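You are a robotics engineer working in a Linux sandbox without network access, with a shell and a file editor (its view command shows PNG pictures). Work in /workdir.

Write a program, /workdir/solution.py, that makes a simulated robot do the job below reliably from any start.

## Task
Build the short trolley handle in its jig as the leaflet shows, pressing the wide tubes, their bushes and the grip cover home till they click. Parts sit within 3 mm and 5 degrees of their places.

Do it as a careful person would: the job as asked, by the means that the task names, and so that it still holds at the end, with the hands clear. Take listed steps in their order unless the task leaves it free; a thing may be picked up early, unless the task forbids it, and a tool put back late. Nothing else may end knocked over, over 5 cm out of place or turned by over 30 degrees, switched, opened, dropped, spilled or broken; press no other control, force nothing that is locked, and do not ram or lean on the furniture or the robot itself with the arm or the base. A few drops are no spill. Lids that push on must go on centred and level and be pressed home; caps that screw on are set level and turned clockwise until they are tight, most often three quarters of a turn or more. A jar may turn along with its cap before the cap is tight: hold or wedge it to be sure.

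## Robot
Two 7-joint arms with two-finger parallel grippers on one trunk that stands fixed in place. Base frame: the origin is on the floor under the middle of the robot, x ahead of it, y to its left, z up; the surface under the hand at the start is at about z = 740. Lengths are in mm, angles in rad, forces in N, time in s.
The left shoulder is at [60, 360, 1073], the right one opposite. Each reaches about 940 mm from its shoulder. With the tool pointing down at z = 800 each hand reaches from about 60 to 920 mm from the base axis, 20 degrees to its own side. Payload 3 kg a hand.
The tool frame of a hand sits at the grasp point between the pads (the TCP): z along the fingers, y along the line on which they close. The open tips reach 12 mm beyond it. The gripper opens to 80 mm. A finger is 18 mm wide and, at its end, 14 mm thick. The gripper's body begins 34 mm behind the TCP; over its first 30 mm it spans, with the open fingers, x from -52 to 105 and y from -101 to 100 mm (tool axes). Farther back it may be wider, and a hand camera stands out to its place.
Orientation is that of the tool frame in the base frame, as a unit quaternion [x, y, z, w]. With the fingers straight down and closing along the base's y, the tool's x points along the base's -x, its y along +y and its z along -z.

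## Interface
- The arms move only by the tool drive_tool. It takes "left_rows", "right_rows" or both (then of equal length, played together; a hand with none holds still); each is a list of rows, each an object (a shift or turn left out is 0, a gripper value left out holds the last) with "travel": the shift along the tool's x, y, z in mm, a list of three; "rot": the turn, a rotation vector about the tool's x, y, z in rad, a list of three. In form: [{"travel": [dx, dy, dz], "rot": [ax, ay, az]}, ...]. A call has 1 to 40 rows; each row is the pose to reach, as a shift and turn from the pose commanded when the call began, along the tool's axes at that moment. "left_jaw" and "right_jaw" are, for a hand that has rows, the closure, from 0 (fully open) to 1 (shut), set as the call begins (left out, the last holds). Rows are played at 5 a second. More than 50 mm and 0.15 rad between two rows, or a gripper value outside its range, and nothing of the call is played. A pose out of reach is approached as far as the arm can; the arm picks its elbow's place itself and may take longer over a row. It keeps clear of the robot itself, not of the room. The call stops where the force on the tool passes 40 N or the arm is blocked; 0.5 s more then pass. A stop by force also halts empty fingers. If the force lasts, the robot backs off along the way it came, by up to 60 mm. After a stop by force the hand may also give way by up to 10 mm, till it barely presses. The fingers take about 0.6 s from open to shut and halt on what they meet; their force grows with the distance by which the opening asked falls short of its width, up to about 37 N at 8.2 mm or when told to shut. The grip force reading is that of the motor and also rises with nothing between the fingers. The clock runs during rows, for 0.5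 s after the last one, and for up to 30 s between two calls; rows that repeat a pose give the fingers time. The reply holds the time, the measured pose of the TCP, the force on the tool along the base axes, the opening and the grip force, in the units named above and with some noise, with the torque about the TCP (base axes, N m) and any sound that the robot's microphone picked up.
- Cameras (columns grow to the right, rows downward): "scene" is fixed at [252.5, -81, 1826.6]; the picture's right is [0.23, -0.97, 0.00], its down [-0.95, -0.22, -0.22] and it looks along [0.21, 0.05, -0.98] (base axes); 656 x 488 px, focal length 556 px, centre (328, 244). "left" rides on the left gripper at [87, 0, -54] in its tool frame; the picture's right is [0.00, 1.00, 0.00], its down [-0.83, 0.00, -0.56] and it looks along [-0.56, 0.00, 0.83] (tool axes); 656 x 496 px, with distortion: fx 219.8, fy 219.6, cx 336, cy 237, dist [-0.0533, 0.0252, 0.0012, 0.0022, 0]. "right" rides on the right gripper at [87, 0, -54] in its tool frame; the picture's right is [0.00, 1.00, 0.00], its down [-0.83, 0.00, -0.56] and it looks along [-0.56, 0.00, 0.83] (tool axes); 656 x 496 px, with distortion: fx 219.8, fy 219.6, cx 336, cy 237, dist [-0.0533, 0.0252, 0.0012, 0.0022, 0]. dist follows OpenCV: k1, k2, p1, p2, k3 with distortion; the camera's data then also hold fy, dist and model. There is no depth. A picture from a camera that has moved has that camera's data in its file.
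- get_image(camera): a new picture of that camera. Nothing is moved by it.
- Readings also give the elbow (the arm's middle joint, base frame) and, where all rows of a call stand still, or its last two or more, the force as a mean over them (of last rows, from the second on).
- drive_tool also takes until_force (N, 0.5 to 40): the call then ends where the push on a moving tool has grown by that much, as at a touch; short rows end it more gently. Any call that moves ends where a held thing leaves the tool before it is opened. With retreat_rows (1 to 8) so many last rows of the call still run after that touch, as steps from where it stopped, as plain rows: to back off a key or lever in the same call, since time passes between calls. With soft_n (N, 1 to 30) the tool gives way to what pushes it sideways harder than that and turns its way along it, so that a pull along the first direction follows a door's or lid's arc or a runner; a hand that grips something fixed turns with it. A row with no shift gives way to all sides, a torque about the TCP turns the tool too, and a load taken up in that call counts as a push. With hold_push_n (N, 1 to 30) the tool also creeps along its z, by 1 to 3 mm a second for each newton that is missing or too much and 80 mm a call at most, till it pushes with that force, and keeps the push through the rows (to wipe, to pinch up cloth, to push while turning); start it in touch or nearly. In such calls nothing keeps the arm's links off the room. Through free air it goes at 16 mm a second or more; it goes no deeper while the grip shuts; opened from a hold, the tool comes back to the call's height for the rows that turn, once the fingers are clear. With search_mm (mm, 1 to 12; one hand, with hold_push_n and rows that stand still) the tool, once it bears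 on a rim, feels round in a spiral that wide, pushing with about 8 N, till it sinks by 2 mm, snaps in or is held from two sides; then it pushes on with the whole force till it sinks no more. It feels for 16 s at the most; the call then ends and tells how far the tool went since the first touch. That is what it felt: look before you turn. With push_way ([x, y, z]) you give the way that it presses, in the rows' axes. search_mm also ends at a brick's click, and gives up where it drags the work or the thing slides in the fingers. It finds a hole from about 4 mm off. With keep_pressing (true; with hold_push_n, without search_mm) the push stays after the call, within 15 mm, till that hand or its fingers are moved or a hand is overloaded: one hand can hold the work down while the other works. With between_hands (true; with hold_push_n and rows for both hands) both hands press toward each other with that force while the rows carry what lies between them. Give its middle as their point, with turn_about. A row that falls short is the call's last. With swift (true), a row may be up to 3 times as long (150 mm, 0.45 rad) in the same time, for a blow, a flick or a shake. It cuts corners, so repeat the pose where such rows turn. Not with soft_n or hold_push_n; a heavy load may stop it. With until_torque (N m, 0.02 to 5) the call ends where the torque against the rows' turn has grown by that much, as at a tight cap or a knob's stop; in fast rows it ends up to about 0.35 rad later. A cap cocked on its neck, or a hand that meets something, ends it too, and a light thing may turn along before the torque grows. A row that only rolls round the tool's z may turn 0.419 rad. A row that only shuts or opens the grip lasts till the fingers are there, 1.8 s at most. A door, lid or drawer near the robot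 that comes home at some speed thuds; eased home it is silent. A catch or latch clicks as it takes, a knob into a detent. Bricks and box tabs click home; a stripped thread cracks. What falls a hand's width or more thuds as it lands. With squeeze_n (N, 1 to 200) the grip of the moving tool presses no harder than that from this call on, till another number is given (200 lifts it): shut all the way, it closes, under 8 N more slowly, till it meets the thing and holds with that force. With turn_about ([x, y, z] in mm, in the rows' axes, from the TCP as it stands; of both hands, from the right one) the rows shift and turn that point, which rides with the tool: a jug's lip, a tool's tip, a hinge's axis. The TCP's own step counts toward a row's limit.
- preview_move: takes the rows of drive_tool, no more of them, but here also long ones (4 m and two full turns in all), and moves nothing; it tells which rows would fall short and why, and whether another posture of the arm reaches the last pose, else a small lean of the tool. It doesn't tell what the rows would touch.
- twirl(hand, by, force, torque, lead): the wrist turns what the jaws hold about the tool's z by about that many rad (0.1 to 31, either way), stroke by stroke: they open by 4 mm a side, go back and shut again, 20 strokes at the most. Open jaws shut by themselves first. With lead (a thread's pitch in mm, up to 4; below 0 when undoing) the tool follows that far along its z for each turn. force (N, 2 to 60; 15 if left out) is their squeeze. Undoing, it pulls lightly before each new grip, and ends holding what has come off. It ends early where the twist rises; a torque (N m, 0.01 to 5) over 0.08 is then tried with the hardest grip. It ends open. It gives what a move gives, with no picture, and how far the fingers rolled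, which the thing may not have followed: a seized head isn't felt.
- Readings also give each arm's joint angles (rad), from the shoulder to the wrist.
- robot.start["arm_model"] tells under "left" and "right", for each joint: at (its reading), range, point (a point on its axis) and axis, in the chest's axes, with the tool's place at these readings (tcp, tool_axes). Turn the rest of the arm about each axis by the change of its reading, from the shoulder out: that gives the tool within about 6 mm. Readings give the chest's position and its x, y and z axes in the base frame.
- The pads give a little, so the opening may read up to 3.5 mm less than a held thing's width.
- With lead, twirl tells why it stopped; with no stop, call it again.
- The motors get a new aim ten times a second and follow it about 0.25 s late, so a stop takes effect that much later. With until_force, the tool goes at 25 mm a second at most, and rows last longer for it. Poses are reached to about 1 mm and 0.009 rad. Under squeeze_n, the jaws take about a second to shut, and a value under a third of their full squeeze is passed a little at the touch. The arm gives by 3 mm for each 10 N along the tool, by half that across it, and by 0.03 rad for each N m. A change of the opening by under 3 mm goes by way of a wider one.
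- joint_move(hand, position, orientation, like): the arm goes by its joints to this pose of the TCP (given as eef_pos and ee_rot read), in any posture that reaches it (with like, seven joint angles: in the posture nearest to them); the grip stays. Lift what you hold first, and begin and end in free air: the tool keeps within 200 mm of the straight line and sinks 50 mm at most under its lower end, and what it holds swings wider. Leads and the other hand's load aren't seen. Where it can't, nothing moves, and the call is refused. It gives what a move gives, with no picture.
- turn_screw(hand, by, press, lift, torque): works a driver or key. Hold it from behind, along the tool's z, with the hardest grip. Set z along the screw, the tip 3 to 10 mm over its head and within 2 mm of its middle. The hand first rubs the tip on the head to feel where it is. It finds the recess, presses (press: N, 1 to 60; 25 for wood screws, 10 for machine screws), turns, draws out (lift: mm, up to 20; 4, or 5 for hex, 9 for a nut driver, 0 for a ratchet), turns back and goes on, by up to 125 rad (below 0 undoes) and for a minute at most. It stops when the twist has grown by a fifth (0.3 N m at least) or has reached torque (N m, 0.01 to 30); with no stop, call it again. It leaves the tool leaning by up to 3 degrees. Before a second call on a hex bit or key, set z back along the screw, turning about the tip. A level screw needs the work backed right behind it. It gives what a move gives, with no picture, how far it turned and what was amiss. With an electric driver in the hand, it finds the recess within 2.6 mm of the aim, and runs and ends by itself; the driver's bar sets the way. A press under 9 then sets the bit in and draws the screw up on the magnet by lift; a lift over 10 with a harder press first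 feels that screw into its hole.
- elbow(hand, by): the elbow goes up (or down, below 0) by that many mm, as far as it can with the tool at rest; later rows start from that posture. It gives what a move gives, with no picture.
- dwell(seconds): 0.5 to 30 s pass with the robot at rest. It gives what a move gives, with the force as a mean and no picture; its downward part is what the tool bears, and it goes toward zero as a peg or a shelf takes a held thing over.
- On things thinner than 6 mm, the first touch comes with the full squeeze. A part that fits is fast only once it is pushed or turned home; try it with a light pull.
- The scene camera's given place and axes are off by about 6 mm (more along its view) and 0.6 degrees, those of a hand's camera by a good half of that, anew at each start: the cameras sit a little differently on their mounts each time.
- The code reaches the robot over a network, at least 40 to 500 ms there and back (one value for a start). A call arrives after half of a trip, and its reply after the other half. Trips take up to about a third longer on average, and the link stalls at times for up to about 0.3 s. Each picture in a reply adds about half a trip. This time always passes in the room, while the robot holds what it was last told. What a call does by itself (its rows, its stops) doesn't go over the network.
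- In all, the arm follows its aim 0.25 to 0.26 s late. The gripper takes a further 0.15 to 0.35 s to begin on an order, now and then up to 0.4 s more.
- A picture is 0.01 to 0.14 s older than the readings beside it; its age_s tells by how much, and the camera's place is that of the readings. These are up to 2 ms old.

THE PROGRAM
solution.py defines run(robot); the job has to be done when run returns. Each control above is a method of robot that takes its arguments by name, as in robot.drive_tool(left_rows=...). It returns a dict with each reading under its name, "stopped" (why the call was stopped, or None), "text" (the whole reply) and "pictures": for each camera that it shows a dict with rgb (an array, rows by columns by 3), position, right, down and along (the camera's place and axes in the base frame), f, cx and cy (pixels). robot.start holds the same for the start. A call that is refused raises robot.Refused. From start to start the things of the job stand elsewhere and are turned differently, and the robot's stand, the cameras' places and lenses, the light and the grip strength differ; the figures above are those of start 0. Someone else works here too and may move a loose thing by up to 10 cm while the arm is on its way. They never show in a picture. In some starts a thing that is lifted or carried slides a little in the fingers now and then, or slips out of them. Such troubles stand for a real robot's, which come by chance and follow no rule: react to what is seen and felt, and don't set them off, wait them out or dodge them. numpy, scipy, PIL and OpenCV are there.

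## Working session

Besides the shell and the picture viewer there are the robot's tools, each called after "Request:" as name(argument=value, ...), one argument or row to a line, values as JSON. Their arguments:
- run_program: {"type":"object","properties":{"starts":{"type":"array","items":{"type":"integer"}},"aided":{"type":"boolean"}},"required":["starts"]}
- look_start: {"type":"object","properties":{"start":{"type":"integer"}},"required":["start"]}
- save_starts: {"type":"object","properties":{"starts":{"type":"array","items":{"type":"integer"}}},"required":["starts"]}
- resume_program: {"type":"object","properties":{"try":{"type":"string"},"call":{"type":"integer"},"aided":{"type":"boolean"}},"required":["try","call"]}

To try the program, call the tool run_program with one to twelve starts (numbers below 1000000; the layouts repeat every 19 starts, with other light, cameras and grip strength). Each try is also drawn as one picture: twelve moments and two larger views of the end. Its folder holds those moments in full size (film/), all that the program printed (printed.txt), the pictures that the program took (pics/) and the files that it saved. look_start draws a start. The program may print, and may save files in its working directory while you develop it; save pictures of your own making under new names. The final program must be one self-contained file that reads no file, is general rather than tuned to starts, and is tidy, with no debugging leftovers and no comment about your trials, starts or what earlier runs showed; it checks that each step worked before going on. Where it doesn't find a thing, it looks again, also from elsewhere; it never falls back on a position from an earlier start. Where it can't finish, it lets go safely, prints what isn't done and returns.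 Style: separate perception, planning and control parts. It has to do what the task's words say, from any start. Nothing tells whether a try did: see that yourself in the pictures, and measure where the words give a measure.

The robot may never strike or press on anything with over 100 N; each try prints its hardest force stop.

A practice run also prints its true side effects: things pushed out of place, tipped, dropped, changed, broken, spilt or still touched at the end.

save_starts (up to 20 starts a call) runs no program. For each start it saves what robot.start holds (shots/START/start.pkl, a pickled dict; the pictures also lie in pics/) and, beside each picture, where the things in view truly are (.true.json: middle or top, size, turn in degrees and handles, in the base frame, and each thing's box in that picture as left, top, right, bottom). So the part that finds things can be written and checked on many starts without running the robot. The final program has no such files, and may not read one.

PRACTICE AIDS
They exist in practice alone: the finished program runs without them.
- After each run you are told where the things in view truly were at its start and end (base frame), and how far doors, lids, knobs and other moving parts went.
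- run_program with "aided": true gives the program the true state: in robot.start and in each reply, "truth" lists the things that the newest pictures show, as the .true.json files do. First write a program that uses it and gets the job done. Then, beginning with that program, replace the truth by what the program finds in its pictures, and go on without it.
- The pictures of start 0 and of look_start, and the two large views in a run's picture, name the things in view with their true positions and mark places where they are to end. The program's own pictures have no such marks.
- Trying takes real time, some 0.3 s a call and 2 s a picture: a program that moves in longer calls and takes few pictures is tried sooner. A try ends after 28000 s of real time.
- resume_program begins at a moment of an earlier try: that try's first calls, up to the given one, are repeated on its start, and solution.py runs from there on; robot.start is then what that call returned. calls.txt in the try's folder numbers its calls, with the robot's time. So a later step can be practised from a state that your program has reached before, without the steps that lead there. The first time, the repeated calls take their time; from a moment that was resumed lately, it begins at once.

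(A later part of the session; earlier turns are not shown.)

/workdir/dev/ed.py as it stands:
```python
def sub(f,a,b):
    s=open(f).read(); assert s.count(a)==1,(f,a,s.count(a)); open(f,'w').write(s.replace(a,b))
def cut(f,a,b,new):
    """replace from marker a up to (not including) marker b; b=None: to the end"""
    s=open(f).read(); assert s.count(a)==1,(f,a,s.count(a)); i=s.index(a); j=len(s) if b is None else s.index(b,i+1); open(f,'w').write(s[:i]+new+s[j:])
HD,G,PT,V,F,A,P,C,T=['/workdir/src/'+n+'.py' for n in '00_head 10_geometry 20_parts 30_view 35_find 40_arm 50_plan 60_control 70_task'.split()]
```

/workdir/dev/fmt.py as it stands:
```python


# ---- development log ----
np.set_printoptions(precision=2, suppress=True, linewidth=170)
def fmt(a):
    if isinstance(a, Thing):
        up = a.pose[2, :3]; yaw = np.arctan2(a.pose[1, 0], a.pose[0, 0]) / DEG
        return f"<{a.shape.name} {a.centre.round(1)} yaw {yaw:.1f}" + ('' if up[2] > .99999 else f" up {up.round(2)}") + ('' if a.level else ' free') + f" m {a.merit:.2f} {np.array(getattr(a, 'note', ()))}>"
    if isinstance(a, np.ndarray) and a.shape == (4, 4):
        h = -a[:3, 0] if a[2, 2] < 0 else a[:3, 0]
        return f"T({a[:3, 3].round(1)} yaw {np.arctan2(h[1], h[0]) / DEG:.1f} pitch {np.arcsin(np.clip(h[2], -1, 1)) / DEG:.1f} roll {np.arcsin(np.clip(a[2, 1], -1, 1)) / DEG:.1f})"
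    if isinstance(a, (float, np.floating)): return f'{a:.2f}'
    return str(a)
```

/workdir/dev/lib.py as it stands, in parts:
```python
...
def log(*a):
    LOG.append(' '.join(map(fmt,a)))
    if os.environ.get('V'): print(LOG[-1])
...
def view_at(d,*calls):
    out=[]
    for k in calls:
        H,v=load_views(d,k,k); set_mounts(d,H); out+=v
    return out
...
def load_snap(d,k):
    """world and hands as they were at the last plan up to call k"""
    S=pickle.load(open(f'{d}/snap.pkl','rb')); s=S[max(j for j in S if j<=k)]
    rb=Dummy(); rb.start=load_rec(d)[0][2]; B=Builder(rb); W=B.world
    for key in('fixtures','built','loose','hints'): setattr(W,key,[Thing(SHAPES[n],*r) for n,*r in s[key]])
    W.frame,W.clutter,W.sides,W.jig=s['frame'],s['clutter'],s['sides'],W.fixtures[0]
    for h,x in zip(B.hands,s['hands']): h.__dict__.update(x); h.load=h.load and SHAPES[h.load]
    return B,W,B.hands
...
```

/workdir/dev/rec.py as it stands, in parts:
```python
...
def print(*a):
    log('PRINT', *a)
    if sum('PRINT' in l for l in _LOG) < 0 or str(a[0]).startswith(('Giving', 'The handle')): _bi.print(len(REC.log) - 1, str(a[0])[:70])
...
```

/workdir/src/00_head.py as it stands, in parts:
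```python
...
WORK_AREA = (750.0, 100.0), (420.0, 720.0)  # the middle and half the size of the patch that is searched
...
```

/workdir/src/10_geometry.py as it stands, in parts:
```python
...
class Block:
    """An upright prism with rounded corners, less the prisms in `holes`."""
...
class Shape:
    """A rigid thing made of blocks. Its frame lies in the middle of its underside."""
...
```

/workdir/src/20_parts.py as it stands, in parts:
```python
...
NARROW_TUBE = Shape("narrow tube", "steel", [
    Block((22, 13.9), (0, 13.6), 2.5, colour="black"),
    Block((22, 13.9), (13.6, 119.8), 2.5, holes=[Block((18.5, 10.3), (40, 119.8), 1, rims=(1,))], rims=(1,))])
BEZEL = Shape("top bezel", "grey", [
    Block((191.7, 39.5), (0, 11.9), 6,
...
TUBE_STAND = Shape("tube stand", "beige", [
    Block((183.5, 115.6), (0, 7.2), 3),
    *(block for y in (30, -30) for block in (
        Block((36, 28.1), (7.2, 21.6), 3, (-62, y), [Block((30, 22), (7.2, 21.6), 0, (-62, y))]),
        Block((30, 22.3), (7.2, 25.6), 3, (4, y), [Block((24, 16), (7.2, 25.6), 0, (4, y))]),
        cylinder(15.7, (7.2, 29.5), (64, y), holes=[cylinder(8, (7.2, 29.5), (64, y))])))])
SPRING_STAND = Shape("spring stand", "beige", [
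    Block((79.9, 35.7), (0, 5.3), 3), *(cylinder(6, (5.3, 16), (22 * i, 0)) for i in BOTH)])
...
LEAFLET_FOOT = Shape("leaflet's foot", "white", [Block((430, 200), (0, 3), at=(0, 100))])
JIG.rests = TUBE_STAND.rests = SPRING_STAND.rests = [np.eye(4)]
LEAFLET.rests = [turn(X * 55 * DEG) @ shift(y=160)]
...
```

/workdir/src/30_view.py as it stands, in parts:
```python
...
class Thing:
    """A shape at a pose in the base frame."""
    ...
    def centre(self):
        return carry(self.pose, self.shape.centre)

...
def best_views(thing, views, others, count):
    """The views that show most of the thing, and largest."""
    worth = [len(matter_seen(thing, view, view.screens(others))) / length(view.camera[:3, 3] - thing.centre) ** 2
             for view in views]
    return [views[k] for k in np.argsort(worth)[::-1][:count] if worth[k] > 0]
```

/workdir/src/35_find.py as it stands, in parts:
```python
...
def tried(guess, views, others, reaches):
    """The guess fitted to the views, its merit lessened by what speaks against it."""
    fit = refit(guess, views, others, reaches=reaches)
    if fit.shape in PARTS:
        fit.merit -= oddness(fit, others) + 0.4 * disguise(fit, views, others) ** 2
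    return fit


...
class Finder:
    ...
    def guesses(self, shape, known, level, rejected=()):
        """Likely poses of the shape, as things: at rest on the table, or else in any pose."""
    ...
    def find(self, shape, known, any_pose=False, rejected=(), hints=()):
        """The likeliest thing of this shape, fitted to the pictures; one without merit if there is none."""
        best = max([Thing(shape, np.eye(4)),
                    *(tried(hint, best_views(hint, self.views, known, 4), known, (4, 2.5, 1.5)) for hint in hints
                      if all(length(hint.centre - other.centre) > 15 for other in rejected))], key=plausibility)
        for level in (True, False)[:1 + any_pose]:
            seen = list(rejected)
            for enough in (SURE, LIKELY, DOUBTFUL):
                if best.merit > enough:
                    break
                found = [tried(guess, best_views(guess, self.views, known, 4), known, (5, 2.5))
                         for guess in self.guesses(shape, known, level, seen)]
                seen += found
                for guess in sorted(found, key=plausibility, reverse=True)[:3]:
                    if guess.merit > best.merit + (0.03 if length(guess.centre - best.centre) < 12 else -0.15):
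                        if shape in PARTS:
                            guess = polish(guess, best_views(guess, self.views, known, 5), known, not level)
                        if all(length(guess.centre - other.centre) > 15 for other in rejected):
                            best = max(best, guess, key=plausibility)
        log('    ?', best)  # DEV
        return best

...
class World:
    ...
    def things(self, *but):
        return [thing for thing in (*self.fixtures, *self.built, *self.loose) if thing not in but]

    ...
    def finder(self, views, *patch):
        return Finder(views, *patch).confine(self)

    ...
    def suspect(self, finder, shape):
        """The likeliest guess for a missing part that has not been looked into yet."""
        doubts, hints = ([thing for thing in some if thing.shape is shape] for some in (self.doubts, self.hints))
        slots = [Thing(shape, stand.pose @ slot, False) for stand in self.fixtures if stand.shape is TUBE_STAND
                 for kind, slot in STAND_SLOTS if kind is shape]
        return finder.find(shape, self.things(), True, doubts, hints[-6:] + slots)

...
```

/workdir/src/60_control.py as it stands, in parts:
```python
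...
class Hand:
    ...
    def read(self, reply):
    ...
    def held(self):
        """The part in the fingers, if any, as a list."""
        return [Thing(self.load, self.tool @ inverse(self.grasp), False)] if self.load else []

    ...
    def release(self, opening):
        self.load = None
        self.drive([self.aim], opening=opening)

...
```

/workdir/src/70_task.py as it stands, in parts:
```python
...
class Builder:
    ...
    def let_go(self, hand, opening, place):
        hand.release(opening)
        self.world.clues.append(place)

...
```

View /workdir/pics/m.png

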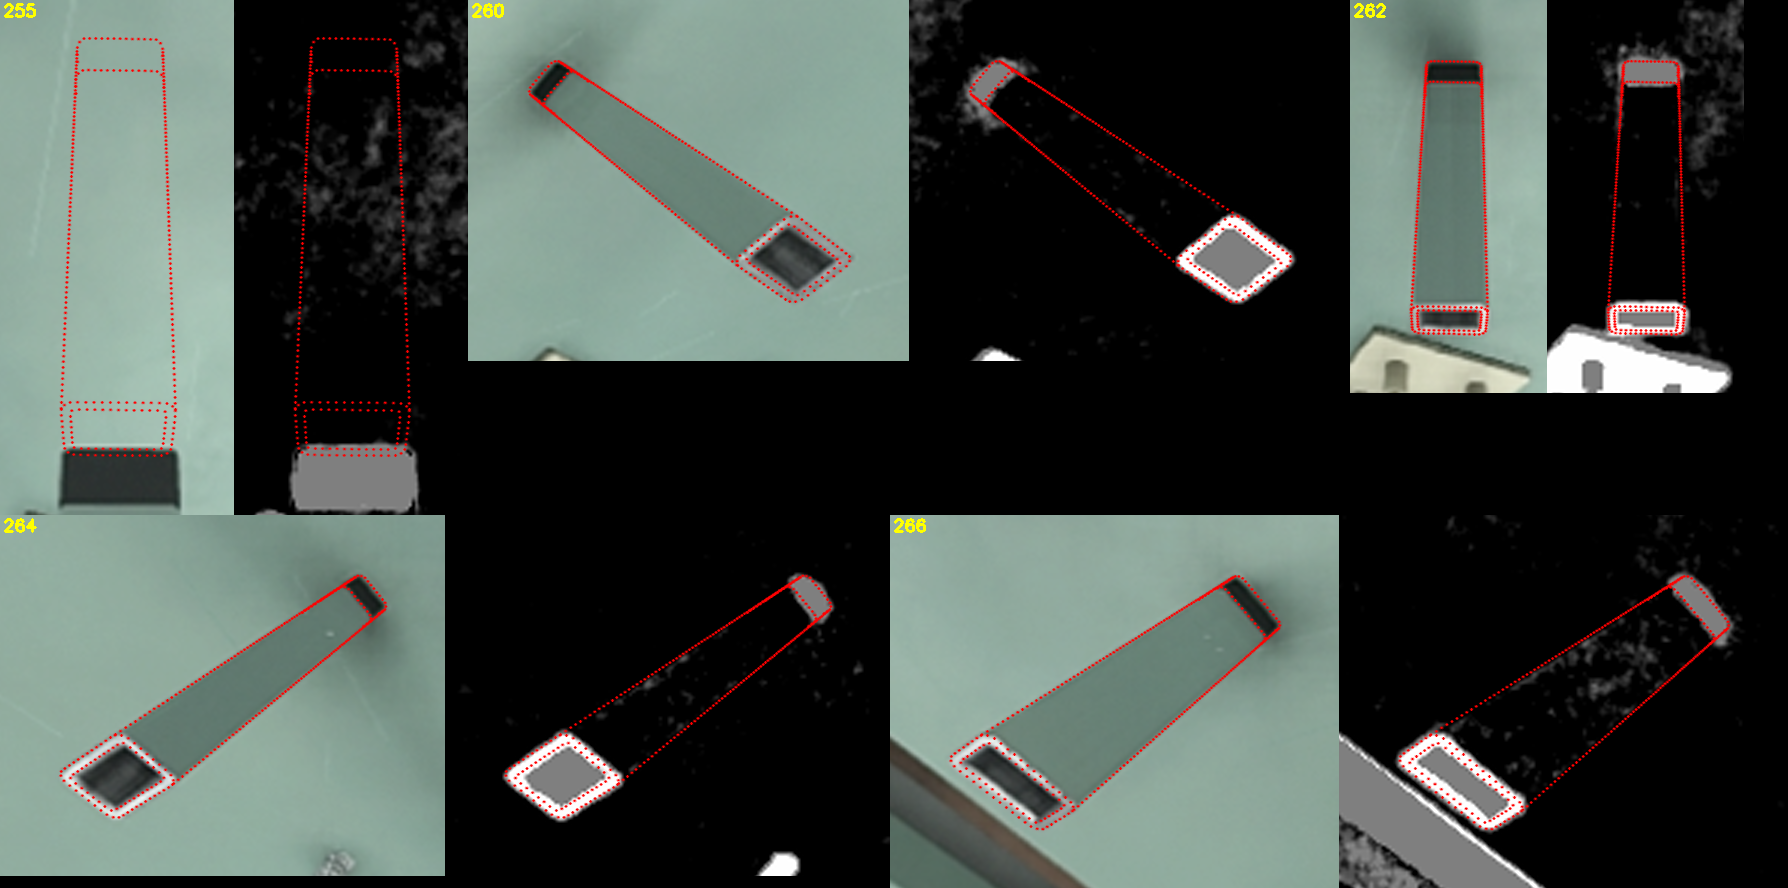

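```bash
cd /workdir; python - <<'E'
exec(open('/workdir/dev/ed.py').read())
sub(PT,'''BEZEL = Shape(''','''TUBE_ENDS = Shape("what shows of a narrow tube that stands and mirrors the table", "gloss", [
    Block((22, 13.9), (5, 8)), Block((20, 12), (116.8, 119.8))])
BEZEL = Shape(''')
sub(PT,'JIG.rests = TUBE_STAND.rests = SPRING_STAND.rests =','JIG.rests = TUBE_STAND.rests = SPRING_STAND.rests = TUBE_ENDS.rests =')
sub(F,'''                found = [tried(guess, best_views(guess, self.views, known, 4), known, (5, 2.5))
                         for guess in self.guesses(shape, known, level, seen)]
''','''                found = self.guesses(shape, known, level, seen)
                if level and shape is NARROW_TUBE:
                    found += [Thing(shape, ends.pose) for ends in self.guesses(TUBE_ENDS, known, level, seen)]
                found = [tried(guess, best_views(guess, self.views, known, 4), known, (5, 2.5)) for guess in found]
''')
sub(T,'''        hand.release(opening)
        self.world.clues.append(place)''','''        self.world.hints += hand.held()
        hand.release(opening)
        self.world.clues.append(place)''')
E
cat > dev/t27.py <<'E'
exec(open('/workdir/dev/lib.py').read()); cv2.setNumThreads(1)
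for d,k,c,rs in (('runs/040_start306',266,[646,-331,800],[(258,266)]),('runs/040_start306',356,[646,-331,800],[(296,332),(365,405)]),('runs/039_start300',35,[653,-368,800],[(20,27),(39,46),(57,64)])):
    B,W,hands=load_snap(d,k); W.hints=[]; W.loose=[t for t in W.loose if t.shape is not NARROW_TUBE or t.centre[2]>805]
    for a,b in rs:
        vs=view_at(d,*[int(l.split()[0]) for l in open(d+'/log.txt') if '. look' in l and a<=int(l.split()[0])<=b]); t=time.time()
        F=W.finder(vs,c,(220,220)) if len(vs)<6 else W.finder(vs,*WORK_AREA); print(len(vs),fmt(W.suspect(F,NARROW_TUBE)),round(time.time()-t),[(g.centre.round().tolist(),round(g.merit,2)) for g in F.guesses(TUBE_ENDS,W.things(),True)])
E
python dev/t27.py
```

```text
4 <narrow tube [ 645.9 -330.6  799.9] yaw -0.7 m 0.62 [-0.75  0.    0.79]> 2 [([646.0, -331.0, 802.0], np.float64(0.25))]
18 <narrow tube [ 645.9 -330.8  799.9] yaw 180.0 m 0.58 [-0.6   0.    0.76]> 8 [([985.0, 626.0, 802.0], np.float64(0.27)), ([762.0, 525.0, 802.0], np.float64(0.24)), ([645.0, -325.0, 802.0], np.float64(0.13))]
19 <narrow tube [ 645.8 -331.1  799.9] yaw 0.2 m 0.66 [-0.68  0.    0.83]> 8 [([993.0, 604.0, 802.0], np.float64(0.22)), ([591.0, 598.0, 802.0], np.float64(0.19)), ([652.0, -330.0, 802.0], np.float64(0.18))]
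4 <narrow tube [ 653.5 -368.2  799.9] yaw 60.0 m 0.59 [-0.71  0.    0.76]> 2 [([653.0, -369.0, 802.0], np.float64(0.24))]
4 <narrow tube [ 653.2 -368.4  799.9] yaw -121.2 m 0.47 [-0.73  0.    0.65]> 3 [([655.0, -368.0, 802.0], np.float64(0.3))]
4 <narrow tube [ 653.5 -368.5  799.9] yaw 59.9 m 0.50 [-0.73  0.    0.67]> 3 [([652.0, -369.0, 802.0], np.float64(0.27))]
```

```bash
cd /workdir; ls; ls runs | tail -20; ls keep; wc -l src/*
```

```text
__pycache__
dev
keep
lay.py
pics
runs
shots
solution.py
src
start0
032_start215
032_start216
032_start217
032_start218
032_start219
034_start219
035_start219
036_start219
037_start300
037_start301
037_start302
037_start303
037_start304
038_start300
039_start300
040_start300
040_start305
040_start306
040_start307
040_start308
cal0.pkl
col.pkl
fit1.pkl
fit2.pkl
geo
mount3.pkl
r10
r11
r13
r14
r8
r9
solution_029.py
src_018
src_021
src_023
src_024
src_025
src_026
src_029
src_037
sv
    51 src/00_head.py
   247 src/10_geometry.py
   115 src/20_parts.py
   335 src/30_view.py
   470 src/35_find.py
   109 src/40_arm.py
   523 src/50_plan.py
   149 src/60_control.py
   389 src/70_task.py
  2388 total
```

```bash
cd /workdir; cp -r src keep/src_041; cat src/00_head.py src/10_geometry.py src/20_parts.py
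```

```text
"""Builds the trolley handle in its jig, in the leaflet's order.

Perception (View, Finder, World) fits block models of the kit to the pictures of the hands' cameras,
which it first calibrates on the jig. Planning (Arm, Terrain, Planner) chooses viewpoints, ways, a hand
and a grasp; a part that can't go straight to its seat is first set down anew, handed over or pushed clear.
Control (Hand, Builder) feels each part into its seat, presses it home, listens for the click and looks
at the result. A part that has been moved, has slid or has fallen is looked for and taken again.
"""

import copy
import itertools
from contextlib import suppress
from dataclasses import dataclass, replace
from functools import cached_property, lru_cache

import cv2
import numpy as np
from scipy import ndimage
from scipy.spatial import ConvexHull, cKDTree
from scipy.spatial.transform import Rotation

# Perception
PIXEL_ORIGIN = -0.5                         # pixels are counted from the picture's corner
LAST_FREE_ROW = 400                         # below it a hand's camera sees its own gripper
FINE_REACH = 3                              # within so many pixels inner edges are matched too
LEAST_TIPPING_ANGLE = 0.14                  # of a pose in which a part stays
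WORK_AREA = (750.0, 100.0), (420.0, 720.0)  # the middle and half the size of the patch that is searched
DOUBTFUL, LIKELY, SURE = 0.3, 0.52, 0.7     # grades of a fit's merit

# Planning
SHOULDER = (60.0, 360.0)
WRIST_RADIUS = 58.0
JOINT_MARGIN = 0.08
ROW_TURN = 0.12
HEADROOM = 18.0                             # over anything that a hand passes
TIP_GAP = 1.0                               # between the fingertips and the table
SLACKS = 16.0, 9.0                          # by how much the fingers open wider than a part
MOST_LEAN = np.radians(52)
MEETING_HEIGHT = 1170.0                     # of a handover
STAND_OFF = 110.0                           # from how far one hand comes straight at the other
AWKWARD = 4.0                               # the cost above which other plans are weighed too

# Control
FULL_OPENING = 80.0
AIM_FILTER = 0.3                            # the least share of a pose's error that the next move takes out
LONGEST_SLIDE = 24                          # of a part in the fingers
ATTEMPTS = 16                               # moves for one step
DEBUG = {}  # DEV
def log(*a): pass  # DEV
def trace(*a): pass  # DEV
def snapshot(*a): pass  # DEV


# ======================================================================
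# Geometry: poses are 4 x 4 matrices, lengths mm, angles rad
# ======================================================================

X, Y, Z = np.eye(3)
DEG = np.pi / 180
BOTH = (1, -1)


def pose(rotation=np.eye(3), position=(0, 0, 0)):
    T = np.eye(4)
    T[:3, :3] = rotation
    T[:3, 3] = position
    return T


def shift(x=0.0, y=0.0, z=0.0):
    return pose(position=(x, y, z))


def turn(rotvec):
    return pose(cv2.Rodrigues(np.array(rotvec, float))[0])


def twist(v):
    """The pose made of the shift v[:3] and the rotation vector v[3:]."""
    T = turn(v[3:6])
    T[:3, 3] = v[:3]
    return T


def untwist(T):
    return np.r_[T[:3, 3], Rotation.from_matrix(T[:3, :3]).as_rotvec()]


def inverse(T):
    return pose(T[:3, :3].T, -T[:3, :3].T @ T[:3, 3])


def about(point, T):
    """The move T, made about a point instead of the origin."""
    return shift(*point) @ T @ shift(*-np.asarray(point))


def carry(T, points):
    """The points as one pose, or each of a stack of poses, places them."""
    moved = np.asarray(points, float) @ T[..., :3, :3].swapaxes(-1, -2)
    return moved + (T[:3, 3] if T.ndim == 2 else T[:, None, :3, 3])


def lattice(*axes):
    return np.stack(np.meshgrid(*axes, indexing="ij"), -1).reshape(-1, len(axes))


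def length(v):
    return np.linalg.norm(v, axis=-1)


def angle_between(A, B):
    return np.arccos(np.clip((np.sum(A[:3, :3] * B[:3, :3]) - 1) / 2, -1, 1))


def wrap(angle):
    return (angle + np.pi) % (2 * np.pi) - np.pi


def at_height(T, z):
    return shift(z=z - T[2, 3]) @ T


def stack(rotations, positions):
    """Many poses from as many rotations and positions."""
    poses = np.tile(np.eye(4), (len(positions), 1, 1))
    poses[:, :3, :3], poses[:, :3, 3] = rotations, positions
    return poses


class Block:
    """An upright prism with rounded corners, less the prisms in `holes`."""

    SIDES = np.array([X, Y, (X + Y) / 2 ** 0.5, (X - Y) / 2 ** 0.5, Z])

    def __init__(self, size, span, radius=0.0, at=(0, 0), holes=(), colour=None, rims=(0, 1)):
        self.half = np.array([size[0], size[1], span[1] - span[0]]) / 2
        self.centre = np.array([at[0], at[1], (span[0] + span[1]) / 2])
        self.span, self.radius, self.holes, self.colour, self.rims = span, radius, holes, colour, rims
        corner = (self.half[0] + self.half[1] - 2 * radius) / 2 ** 0.5 + radius
        self.extent = np.array([self.half[0], self.half[1], corner, corner, self.half[2]])
        self.corners = self.centre + self.half * list(itertools.product(BOTH, repeat=3))

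    def holds(self, points, grow=0.0):
        return np.all(np.abs((points - self.centre) @ self.SIDES.T) <= self.extent + grow, -1)

    def skin(self, step):
        points = lattice(*(np.linspace(-h, h, int(2 * h / step) + 2) for h in self.half))
        points = points[np.any(np.abs(points) == self.half, 1)]
        core = np.clip(points[:, :2], self.radius - self.half[:2], self.half[:2] - self.radius)
        out = points[:, :2] - core
        points[:, :2] = core + out * np.minimum(1, self.radius / (length(out) + 1e-9))[:, None]
        return points + self.centre

    def crossing(self, eye, rays, grow):
        """Where the rays from the eye enter and leave the prism, in ray lengths."""
        offset = self.SIDES @ (self.centre - eye)
        slope = 1 / (self.SIDES @ rays.T + 1e-12)
        middle, reach = offset[:, None] * slope, (self.extent + grow)[:, None] * np.abs(slope)
        return (middle - reach).max(0), (middle + reach).min(0)

    def outline(self, z, step):
        """Points round the prism at height z, and the step from each to the next."""
        core, points = self.half[:2] - self.radius, []
        corners = core * np.array([[1, 1], [-1, 1], [-1, -1], [1, -1], [1, 1]])
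        for k in range(4):
            out = np.array([-np.sin(k * np.pi / 2), np.cos(k * np.pi / 2)])
            n = int(self.radius * np.pi / 2 / step + 0.53)
            for a in (k + (np.arange(n) + 0.5) / max(n, 1)) * np.pi / 2:
                way = np.array([np.cos(a), np.sin(a)]) * self.radius
                points.append([*(corners[k] + way), z, -way[1] * np.pi / 2 / n, way[0] * np.pi / 2 / n, 0])
            side = corners[k + 1] - corners[k]
            n = min(int(length(side) / step + 0.53), 60)
            for t in (np.arange(n) + 0.5) / max(n, 1):
                points.append([*(corners[k] + t * side + out * self.radius), z, *(side / n), 0])
        return np.reshape(points, (-1, 6)) + [*self.centre[:2], 0, 0, 0, 0]

    def flanks(self, eye, step):
        """Points on the two upright lines that bound the prism as the eye sees it."""
        way = eye[:2] - self.centre[:2]
        if np.all(np.abs(way) < self.half[:2] + 1):
            return np.zeros((0, 6))
        corners = (self.half[:2] - self.radius) * np.array([[1, 1], [-1, 1], [-1, -1], [1, -1]])
        rays = corners - way
        ahead = np.arctan2(-way[1], -way[0])
        bearings = wrap(np.arctan2(rays[:, 1], rays[:, 0]) - ahead)
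        n = max(int(2 * self.half[2] / step + 0.53), 1)
        points = []
        for sign in (1, -1):
            grazing = bearings + sign * np.arcsin(np.minimum(self.radius / length(rays), 1))
            k = np.argmax(sign * grazing)
            a = ahead + grazing[k]
            spot = self.centre[:2] + corners[k] + sign * self.radius * np.array([-np.sin(a), np.cos(a)])
            rise = 2 * self.half[2] / n
            points += [[*spot, self.span[0] + (i + 0.5) * rise, 0, 0, rise] for i in range(n)]
        return np.array(points)


class Shape:
    """A rigid thing made of blocks. Its frame lies in the middle of its underside."""

    STEP = 1.5

    def __init__(self, name, colour, blocks, reversible=False):
        self.name, self.colour, self.blocks = name, colour, blocks
        self.colours = sorted({b.colour or colour for b in blocks})
        self.corners = np.vstack([block.corners for block in blocks])
        self.low, self.high = self.corners.min(0), self.corners.max(0)
        self.size, self.centre = self.high - self.low, (self.high + self.low) / 2
        self.radius = length(self.size) / 2
        self.round = len(blocks) == 1 and blocks[0].radius == blocks[0].half[0]
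        self.symmetries = [about(self.centre, turn(axis * np.pi)) for axis in (0 * Z, Z, X, Y)[:2 + 2 * reversible]]
        self.rims = [b.outline(b.span[k], self.STEP)
                     for solid in blocks for b in (solid, *solid.holes) for k in b.rims]

    def turn_between(self, A, B):
        """The angle by which two poses of the shape differ, as far as that can be seen."""
        if self.round:
            return np.arccos(min(abs(A[:3, 2] @ B[:3, 2]), 1))
        return min(angle_between(A @ S, B) for S in self.symmetries)

    @lru_cache
    def skin(self, step):
        """Points on the outside of the blocks, about `step` apart."""
        return np.vstack([block.skin(step) for block in self.blocks])

    def holds(self, points, grow=0.0):
        """The number of the block in whose matter each point lies, or -1."""
        which = np.full(len(points), -1)
        for k, block in enumerate(self.blocks):
            hollow = np.any([hole.holds(points, -grow) for hole in block.holes], 0)
            which[block.holds(points, grow) & ~hollow] = k
        return which

    def scatter(self, grow):
        return np.random.default_rng(0).uniform(self.low - grow, self.high + grow, (6000, 3))

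    @cached_property
    def matter(self):
        """Points spread through the matter, by colour."""
        points = self.scatter(0)
        points = points[self.holds(points) >= 0][:120]
        colours = np.array([self.blocks[k].colour or self.colour for k in self.holds(points)])
        return {str(colour): points[colours == colour] for colour in set(colours)}

    @cached_property
    def core(self):
        """Points, close together, well within the matter."""
        points = lattice(*(np.arange(low + 1, high, 2.5) for low, high in zip(self.low, self.high)))
        return points[self.holds(points, -0.9) >= 0]

    @cached_property
    def halo(self):
        """Points in the air round the shape."""
        points = self.scatter(9)
        near, far = (np.any([b.holds(points, grow) for b in self.blocks], 0) for grow in (4, 9))
        return points[far & ~near][:80]

    @cached_property
    def balance(self):
        points = self.scatter(0)
        return np.mean([carry(S, points[self.holds(points) >= 0].mean(0)) for S in self.symmetries], 0)

    @cached_property
    def rests(self):
        """The different poses in which it stays on a level surface, with its centre over the origin."""
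        rests = []
        for *down, offset in sorted(ConvexHull(self.corners).equations.tolist(), key=lambda face: face[2]):
            twins = [S[:3, :3] @ down for S in self.symmetries]
            if any(max(twins @ -T[2, :3]) > 0.999 or self.round and abs(down[2] + T[2, 2]) < 0.01 for T in rests):
                continue
            T = pose(Rotation.align_vectors([-Z], [down])[0].as_matrix())
            T = shift(*-carry(T, self.centre)[:2], -offset) @ T
            placed, balance = carry(T, self.corners), carry(T, self.balance)
            sides = ConvexHull(placed[placed[:, 2] < 0.3, :2]).equations
            if -np.max(sides @ [*balance[:2], 1]) > balance[2] * np.tan(LEAST_TIPPING_ANGLE):
                rests.append(T)
        return rests

    def edges(self, eye):
        """Edge points, their steps and their curve numbers for an eye in the shape's frame."""
        curves = self.rims + [b.flanks(eye, self.STEP) for b in self.blocks]
        data = np.vstack(curves)
        return data[:, :3], data[:, 3:], np.repeat(np.arange(len(curves)), [len(c) for c in curves])

    def cast(self, eye, rays, grow=0.0):
        """How far each ray goes till it hits the shape (inf: it misses), and which block it hits."""
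        depth, which = np.full(len(rays), np.inf), np.zeros(len(rays), int)
        for k, block in enumerate(self.blocks):
            enter, leave = block.crossing(eye, rays, grow * (1 + block.radius / 4))
            near = np.flatnonzero((enter < leave) & (leave > 0))
            enter, leave = enter[near], leave[near]
            gaps = [hole.crossing(eye, rays[near], abs(grow) + 0.01) for hole in block.holes]
            for start, end in gaps + gaps[-2::-1]:
                enter = np.where((start <= enter) & (enter < end), end, enter)
            hit = (enter < leave) & (enter < depth[near])
            depth[near[hit]], which[near[hit]] = enter[hit], k
        return depth, which


# ======================================================================
# The kit: its parts, and the leaflet's steps
# ======================================================================

TABLE = 740.0
LEGS = (70, -70)


def funnel(mouth, bore, span, at=(0, 0)):
    """A bore whose upper end is chamfered."""
    low, high = span
    return [Block(mouth, (high - 1.6, high), 1, at, rims=(1,)), Block(bore, (low, high - 1.6), 0, at)]


def cylinder(diameter, span, at=(0, 0), **options):
    return Block((diameter, diameter), span, diameter / 2, at, **options)


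JIG = Shape("jig", "green", [
    Block((249.6, 83.7), (0, 9.4), 3),
    Block((198, 49.3), (9.4, 14.3), 3, holes=[Block((191.3, 41), (9.4, 14.3))], colour="metal"),
    *(cylinder(10.5, (9.4, 10.4), (116 * i, 33 * j), colour="metal", rims=(0,)) for i in BOTH for j in BOTH),
    *(cylinder(9, (9.4, 14.4), (116 * i, 33 * j), colour="metal", rims=()) for i in BOTH for j in BOTH)])
FOOT = Shape("foot bracket", "black", [
    Block((189.6, 39.7), (0, 15.4), 3),
    *(Block((36.2, 28.1), (15.4, 33.6), 3, (x, 0), funnel((31.7, 23.8), (28.6, 20.6), (15.8, 33.6), (x, 0)))
      for x in LEGS)])
WIDE_TUBE = Shape("wide tube", "gloss", [
    Block((27.7, 19.8), (0, 80), 2.5, holes=[Block((24.2, 16.2), (0, 80), 1)])], reversible=True)
BUSH = Shape("guide bush", "white", [
    Block((36, 27.9), (0, 9.7), 3, holes=[Block((30, 22), (0, 8), 1), Block((22.7, 14.5), (8, 9.7), rims=())]),
    Block((29.8, 21.9), (9.7, 21.8), 3, holes=funnel((26.1, 17.7), (22.7, 14.5), (8, 21.8)))])
NARROW_TUBE = Shape("narrow tube", "steel", [
    Block((22, 13.9), (0, 13.6), 2.5, colour="black"),
    Block((22, 13.9), (13.6, 119.8), 2.5, holes=[Block((18.5, 10.3), (40, 119.8), 1, rims=(1,))], rims=(1,))])
TUBE_ENDS = Shape("what shows of a narrow tube that stands and mirrors the table", "gloss", [
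    Block((22, 13.9), (5, 8)), Block((20, 12), (116.8, 119.8))])
BEZEL = Shape("top bezel", "grey", [
    Block((191.7, 39.5), (0, 11.9), 6,
          holes=[hole for x in LEGS for hole in funnel((34.2, 26), (31, 23.1), (0, 11.9), (x, 0))])])
SHELL = Shape("grip shell", "black", [
    Block((175.9, 33.8), (12.2, 29.7), 6, holes=[
        Block((170.2, 28), (15.9, 29.7)),
        *(hole for x in LEGS for hole in funnel((10.1, 10.1), (7, 7), (12.2, 15.9), (x, 0)))]),
    *(Block((30.5, 22.7), (0, 12.2), 3, (x, 0), [Block((25.5, 17.5), (0, 12.2), 1, (x, 0), rims=(0,))])
      for x in LEGS),
    *(cylinder(7, (15.9, 27), (30 * i, 0)) for i in BOTH),
    *(Block((3.8, 6.3), (15.9, 43.8), 0, (52.1 * i, 10.6 * j)) for i in BOTH for j in BOTH),
    *(Block((6, 11.6), (15.9, 43.8), 0, (81.9 * i, 0)) for i in BOTH)])
SPRING = Shape("return spring", "coil", [cylinder(12, (0, 22))], reversible=True)
ROD = Shape("push rod", "brass", [cylinder(5.9, (0, 104.6))], reversible=True)
BAR = Shape("button bar", "white", [
    Block((155.6, 13.9), (0, 5.7), 1), Block((35.6, 13.6), (5.7, 19), 3, colour="red")])
COVER = Shape("grip cover", "grey", [
    Block((175.7, 34.1), (0, 18.4), 6, holes=[Block((37.8, 15.4), (15.7, 18.4)), Block((170.6, 28.6), (0, 15.7))])])
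TUBE_STAND = Shape("tube stand", "beige", [
    Block((183.5, 115.6), (0, 7.2), 3),
    *(block for y in (30, -30) for block in (
        Block((36, 28.1), (7.2, 21.6), 3, (-62, y), [Block((30, 22), (7.2, 21.6), 0, (-62, y))]),
        Block((30, 22.3), (7.2, 25.6), 3, (4, y), [Block((24, 16), (7.2, 25.6), 0, (4, y))]),
        cylinder(15.7, (7.2, 29.5), (64, y), holes=[cylinder(8, (7.2, 29.5), (64, y))])))])
SPRING_STAND = Shape("spring stand", "beige", [
    Block((79.9, 35.7), (0, 5.3), 3), *(cylinder(6, (5.3, 16), (22 * i, 0)) for i in BOTH)])
LEAFLET = Shape("leaflet", "white", [Block((420, 320), (0, 2))])
LEAFLET_ROOM = Shape("room for the leaflet", "white", [Block((430, 340), (0, 7))])
LEAFLET_FOOT = Shape("leaflet's foot", "white", [Block((430, 200), (0, 3), at=(0, 100))])
JIG.rests = TUBE_STAND.rests = SPRING_STAND.rests = TUBE_ENDS.rests = [np.eye(4)]
LEAFLET.rests = [turn(X * 55 * DEG) @ shift(y=160)]
LEAFLET.matter = {"white": lattice(np.linspace(-206, 206, 16), (-157, -152, -145, -130, -100), [1])}
LEAFLET.halo = carry(inverse(LEAFLET.rests[0]), np.vstack([
    lattice(np.linspace(-200, 200, 16), (-4, -10, -25), [2]), lattice((-235, -215, 215, 235), (10, 30, 50), [2])]))

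PARTS = BAR, FOOT, SHELL, BEZEL, COVER, WIDE_TUBE, NARROW_TUBE, ROD, BUSH, SPRING   # the plainest to see first
STAND_SLOTS = [(shape, shift(x, y, 8)) for shape, x in ((NARROW_TUBE, 4), (ROD, 64)) for y in (30, -30)]


@dataclass(frozen=True)
class Step:
    """One part going to its seat, `x` along the jig and `z` over the table."""

    shape: Shape
    x: float
    z: float
    entry: float            # how far over its seat it first meets the others
    press: float = 8.0      # the force that seats it
    drop: float = 0.0       # from how far over its seat it slides home by itself
    clicks: bool = False

    @property
    def seat(self):
        return shift(self.x, 0, self.z)


STEPS = [
    Step(FOOT, 0, 10, entry=5),
    *(Step(WIDE_TUBE, x, 26, entry=18, press=12, clicks=True) for x in LEGS),
    *(Step(BUSH, x, 98, entry=8, press=12, clicks=True) for x in LEGS),
    *(Step(NARROW_TUBE, x, 26, entry=94) for x in LEGS),
    Step(BEZEL, 0, 108, entry=12),
    Step(SHELL, 0, 134, entry=12),
    *(Step(SPRING, 30 * side, 150, entry=12, press=0, drop=4) for side in BOTH),
    *(Step(ROD, x, 66, entry=84, press=0, drop=36) for x in LEGS),
    Step(BAR, 0, 172, entry=6, press=0),
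    Step(COVER, 0, 164, entry=14, press=12, clicks=True)]


@lru_cache
def fingers(opening):
    """The fingers as they stand before the hand's camera, in the tool frame."""
    return Shape("fingers", "metal", [block for side in BOTH for block in (
        Block((20, 15), (-7, 13), at=(0, side * (opening / 2 + 7))),
        Block((23, 22), (-22, -5), at=(0, side * (opening / 2 + 14))),
        Block((26, 24), (-40, -22), at=(0, side * (opening / 2 + 20))))])
```

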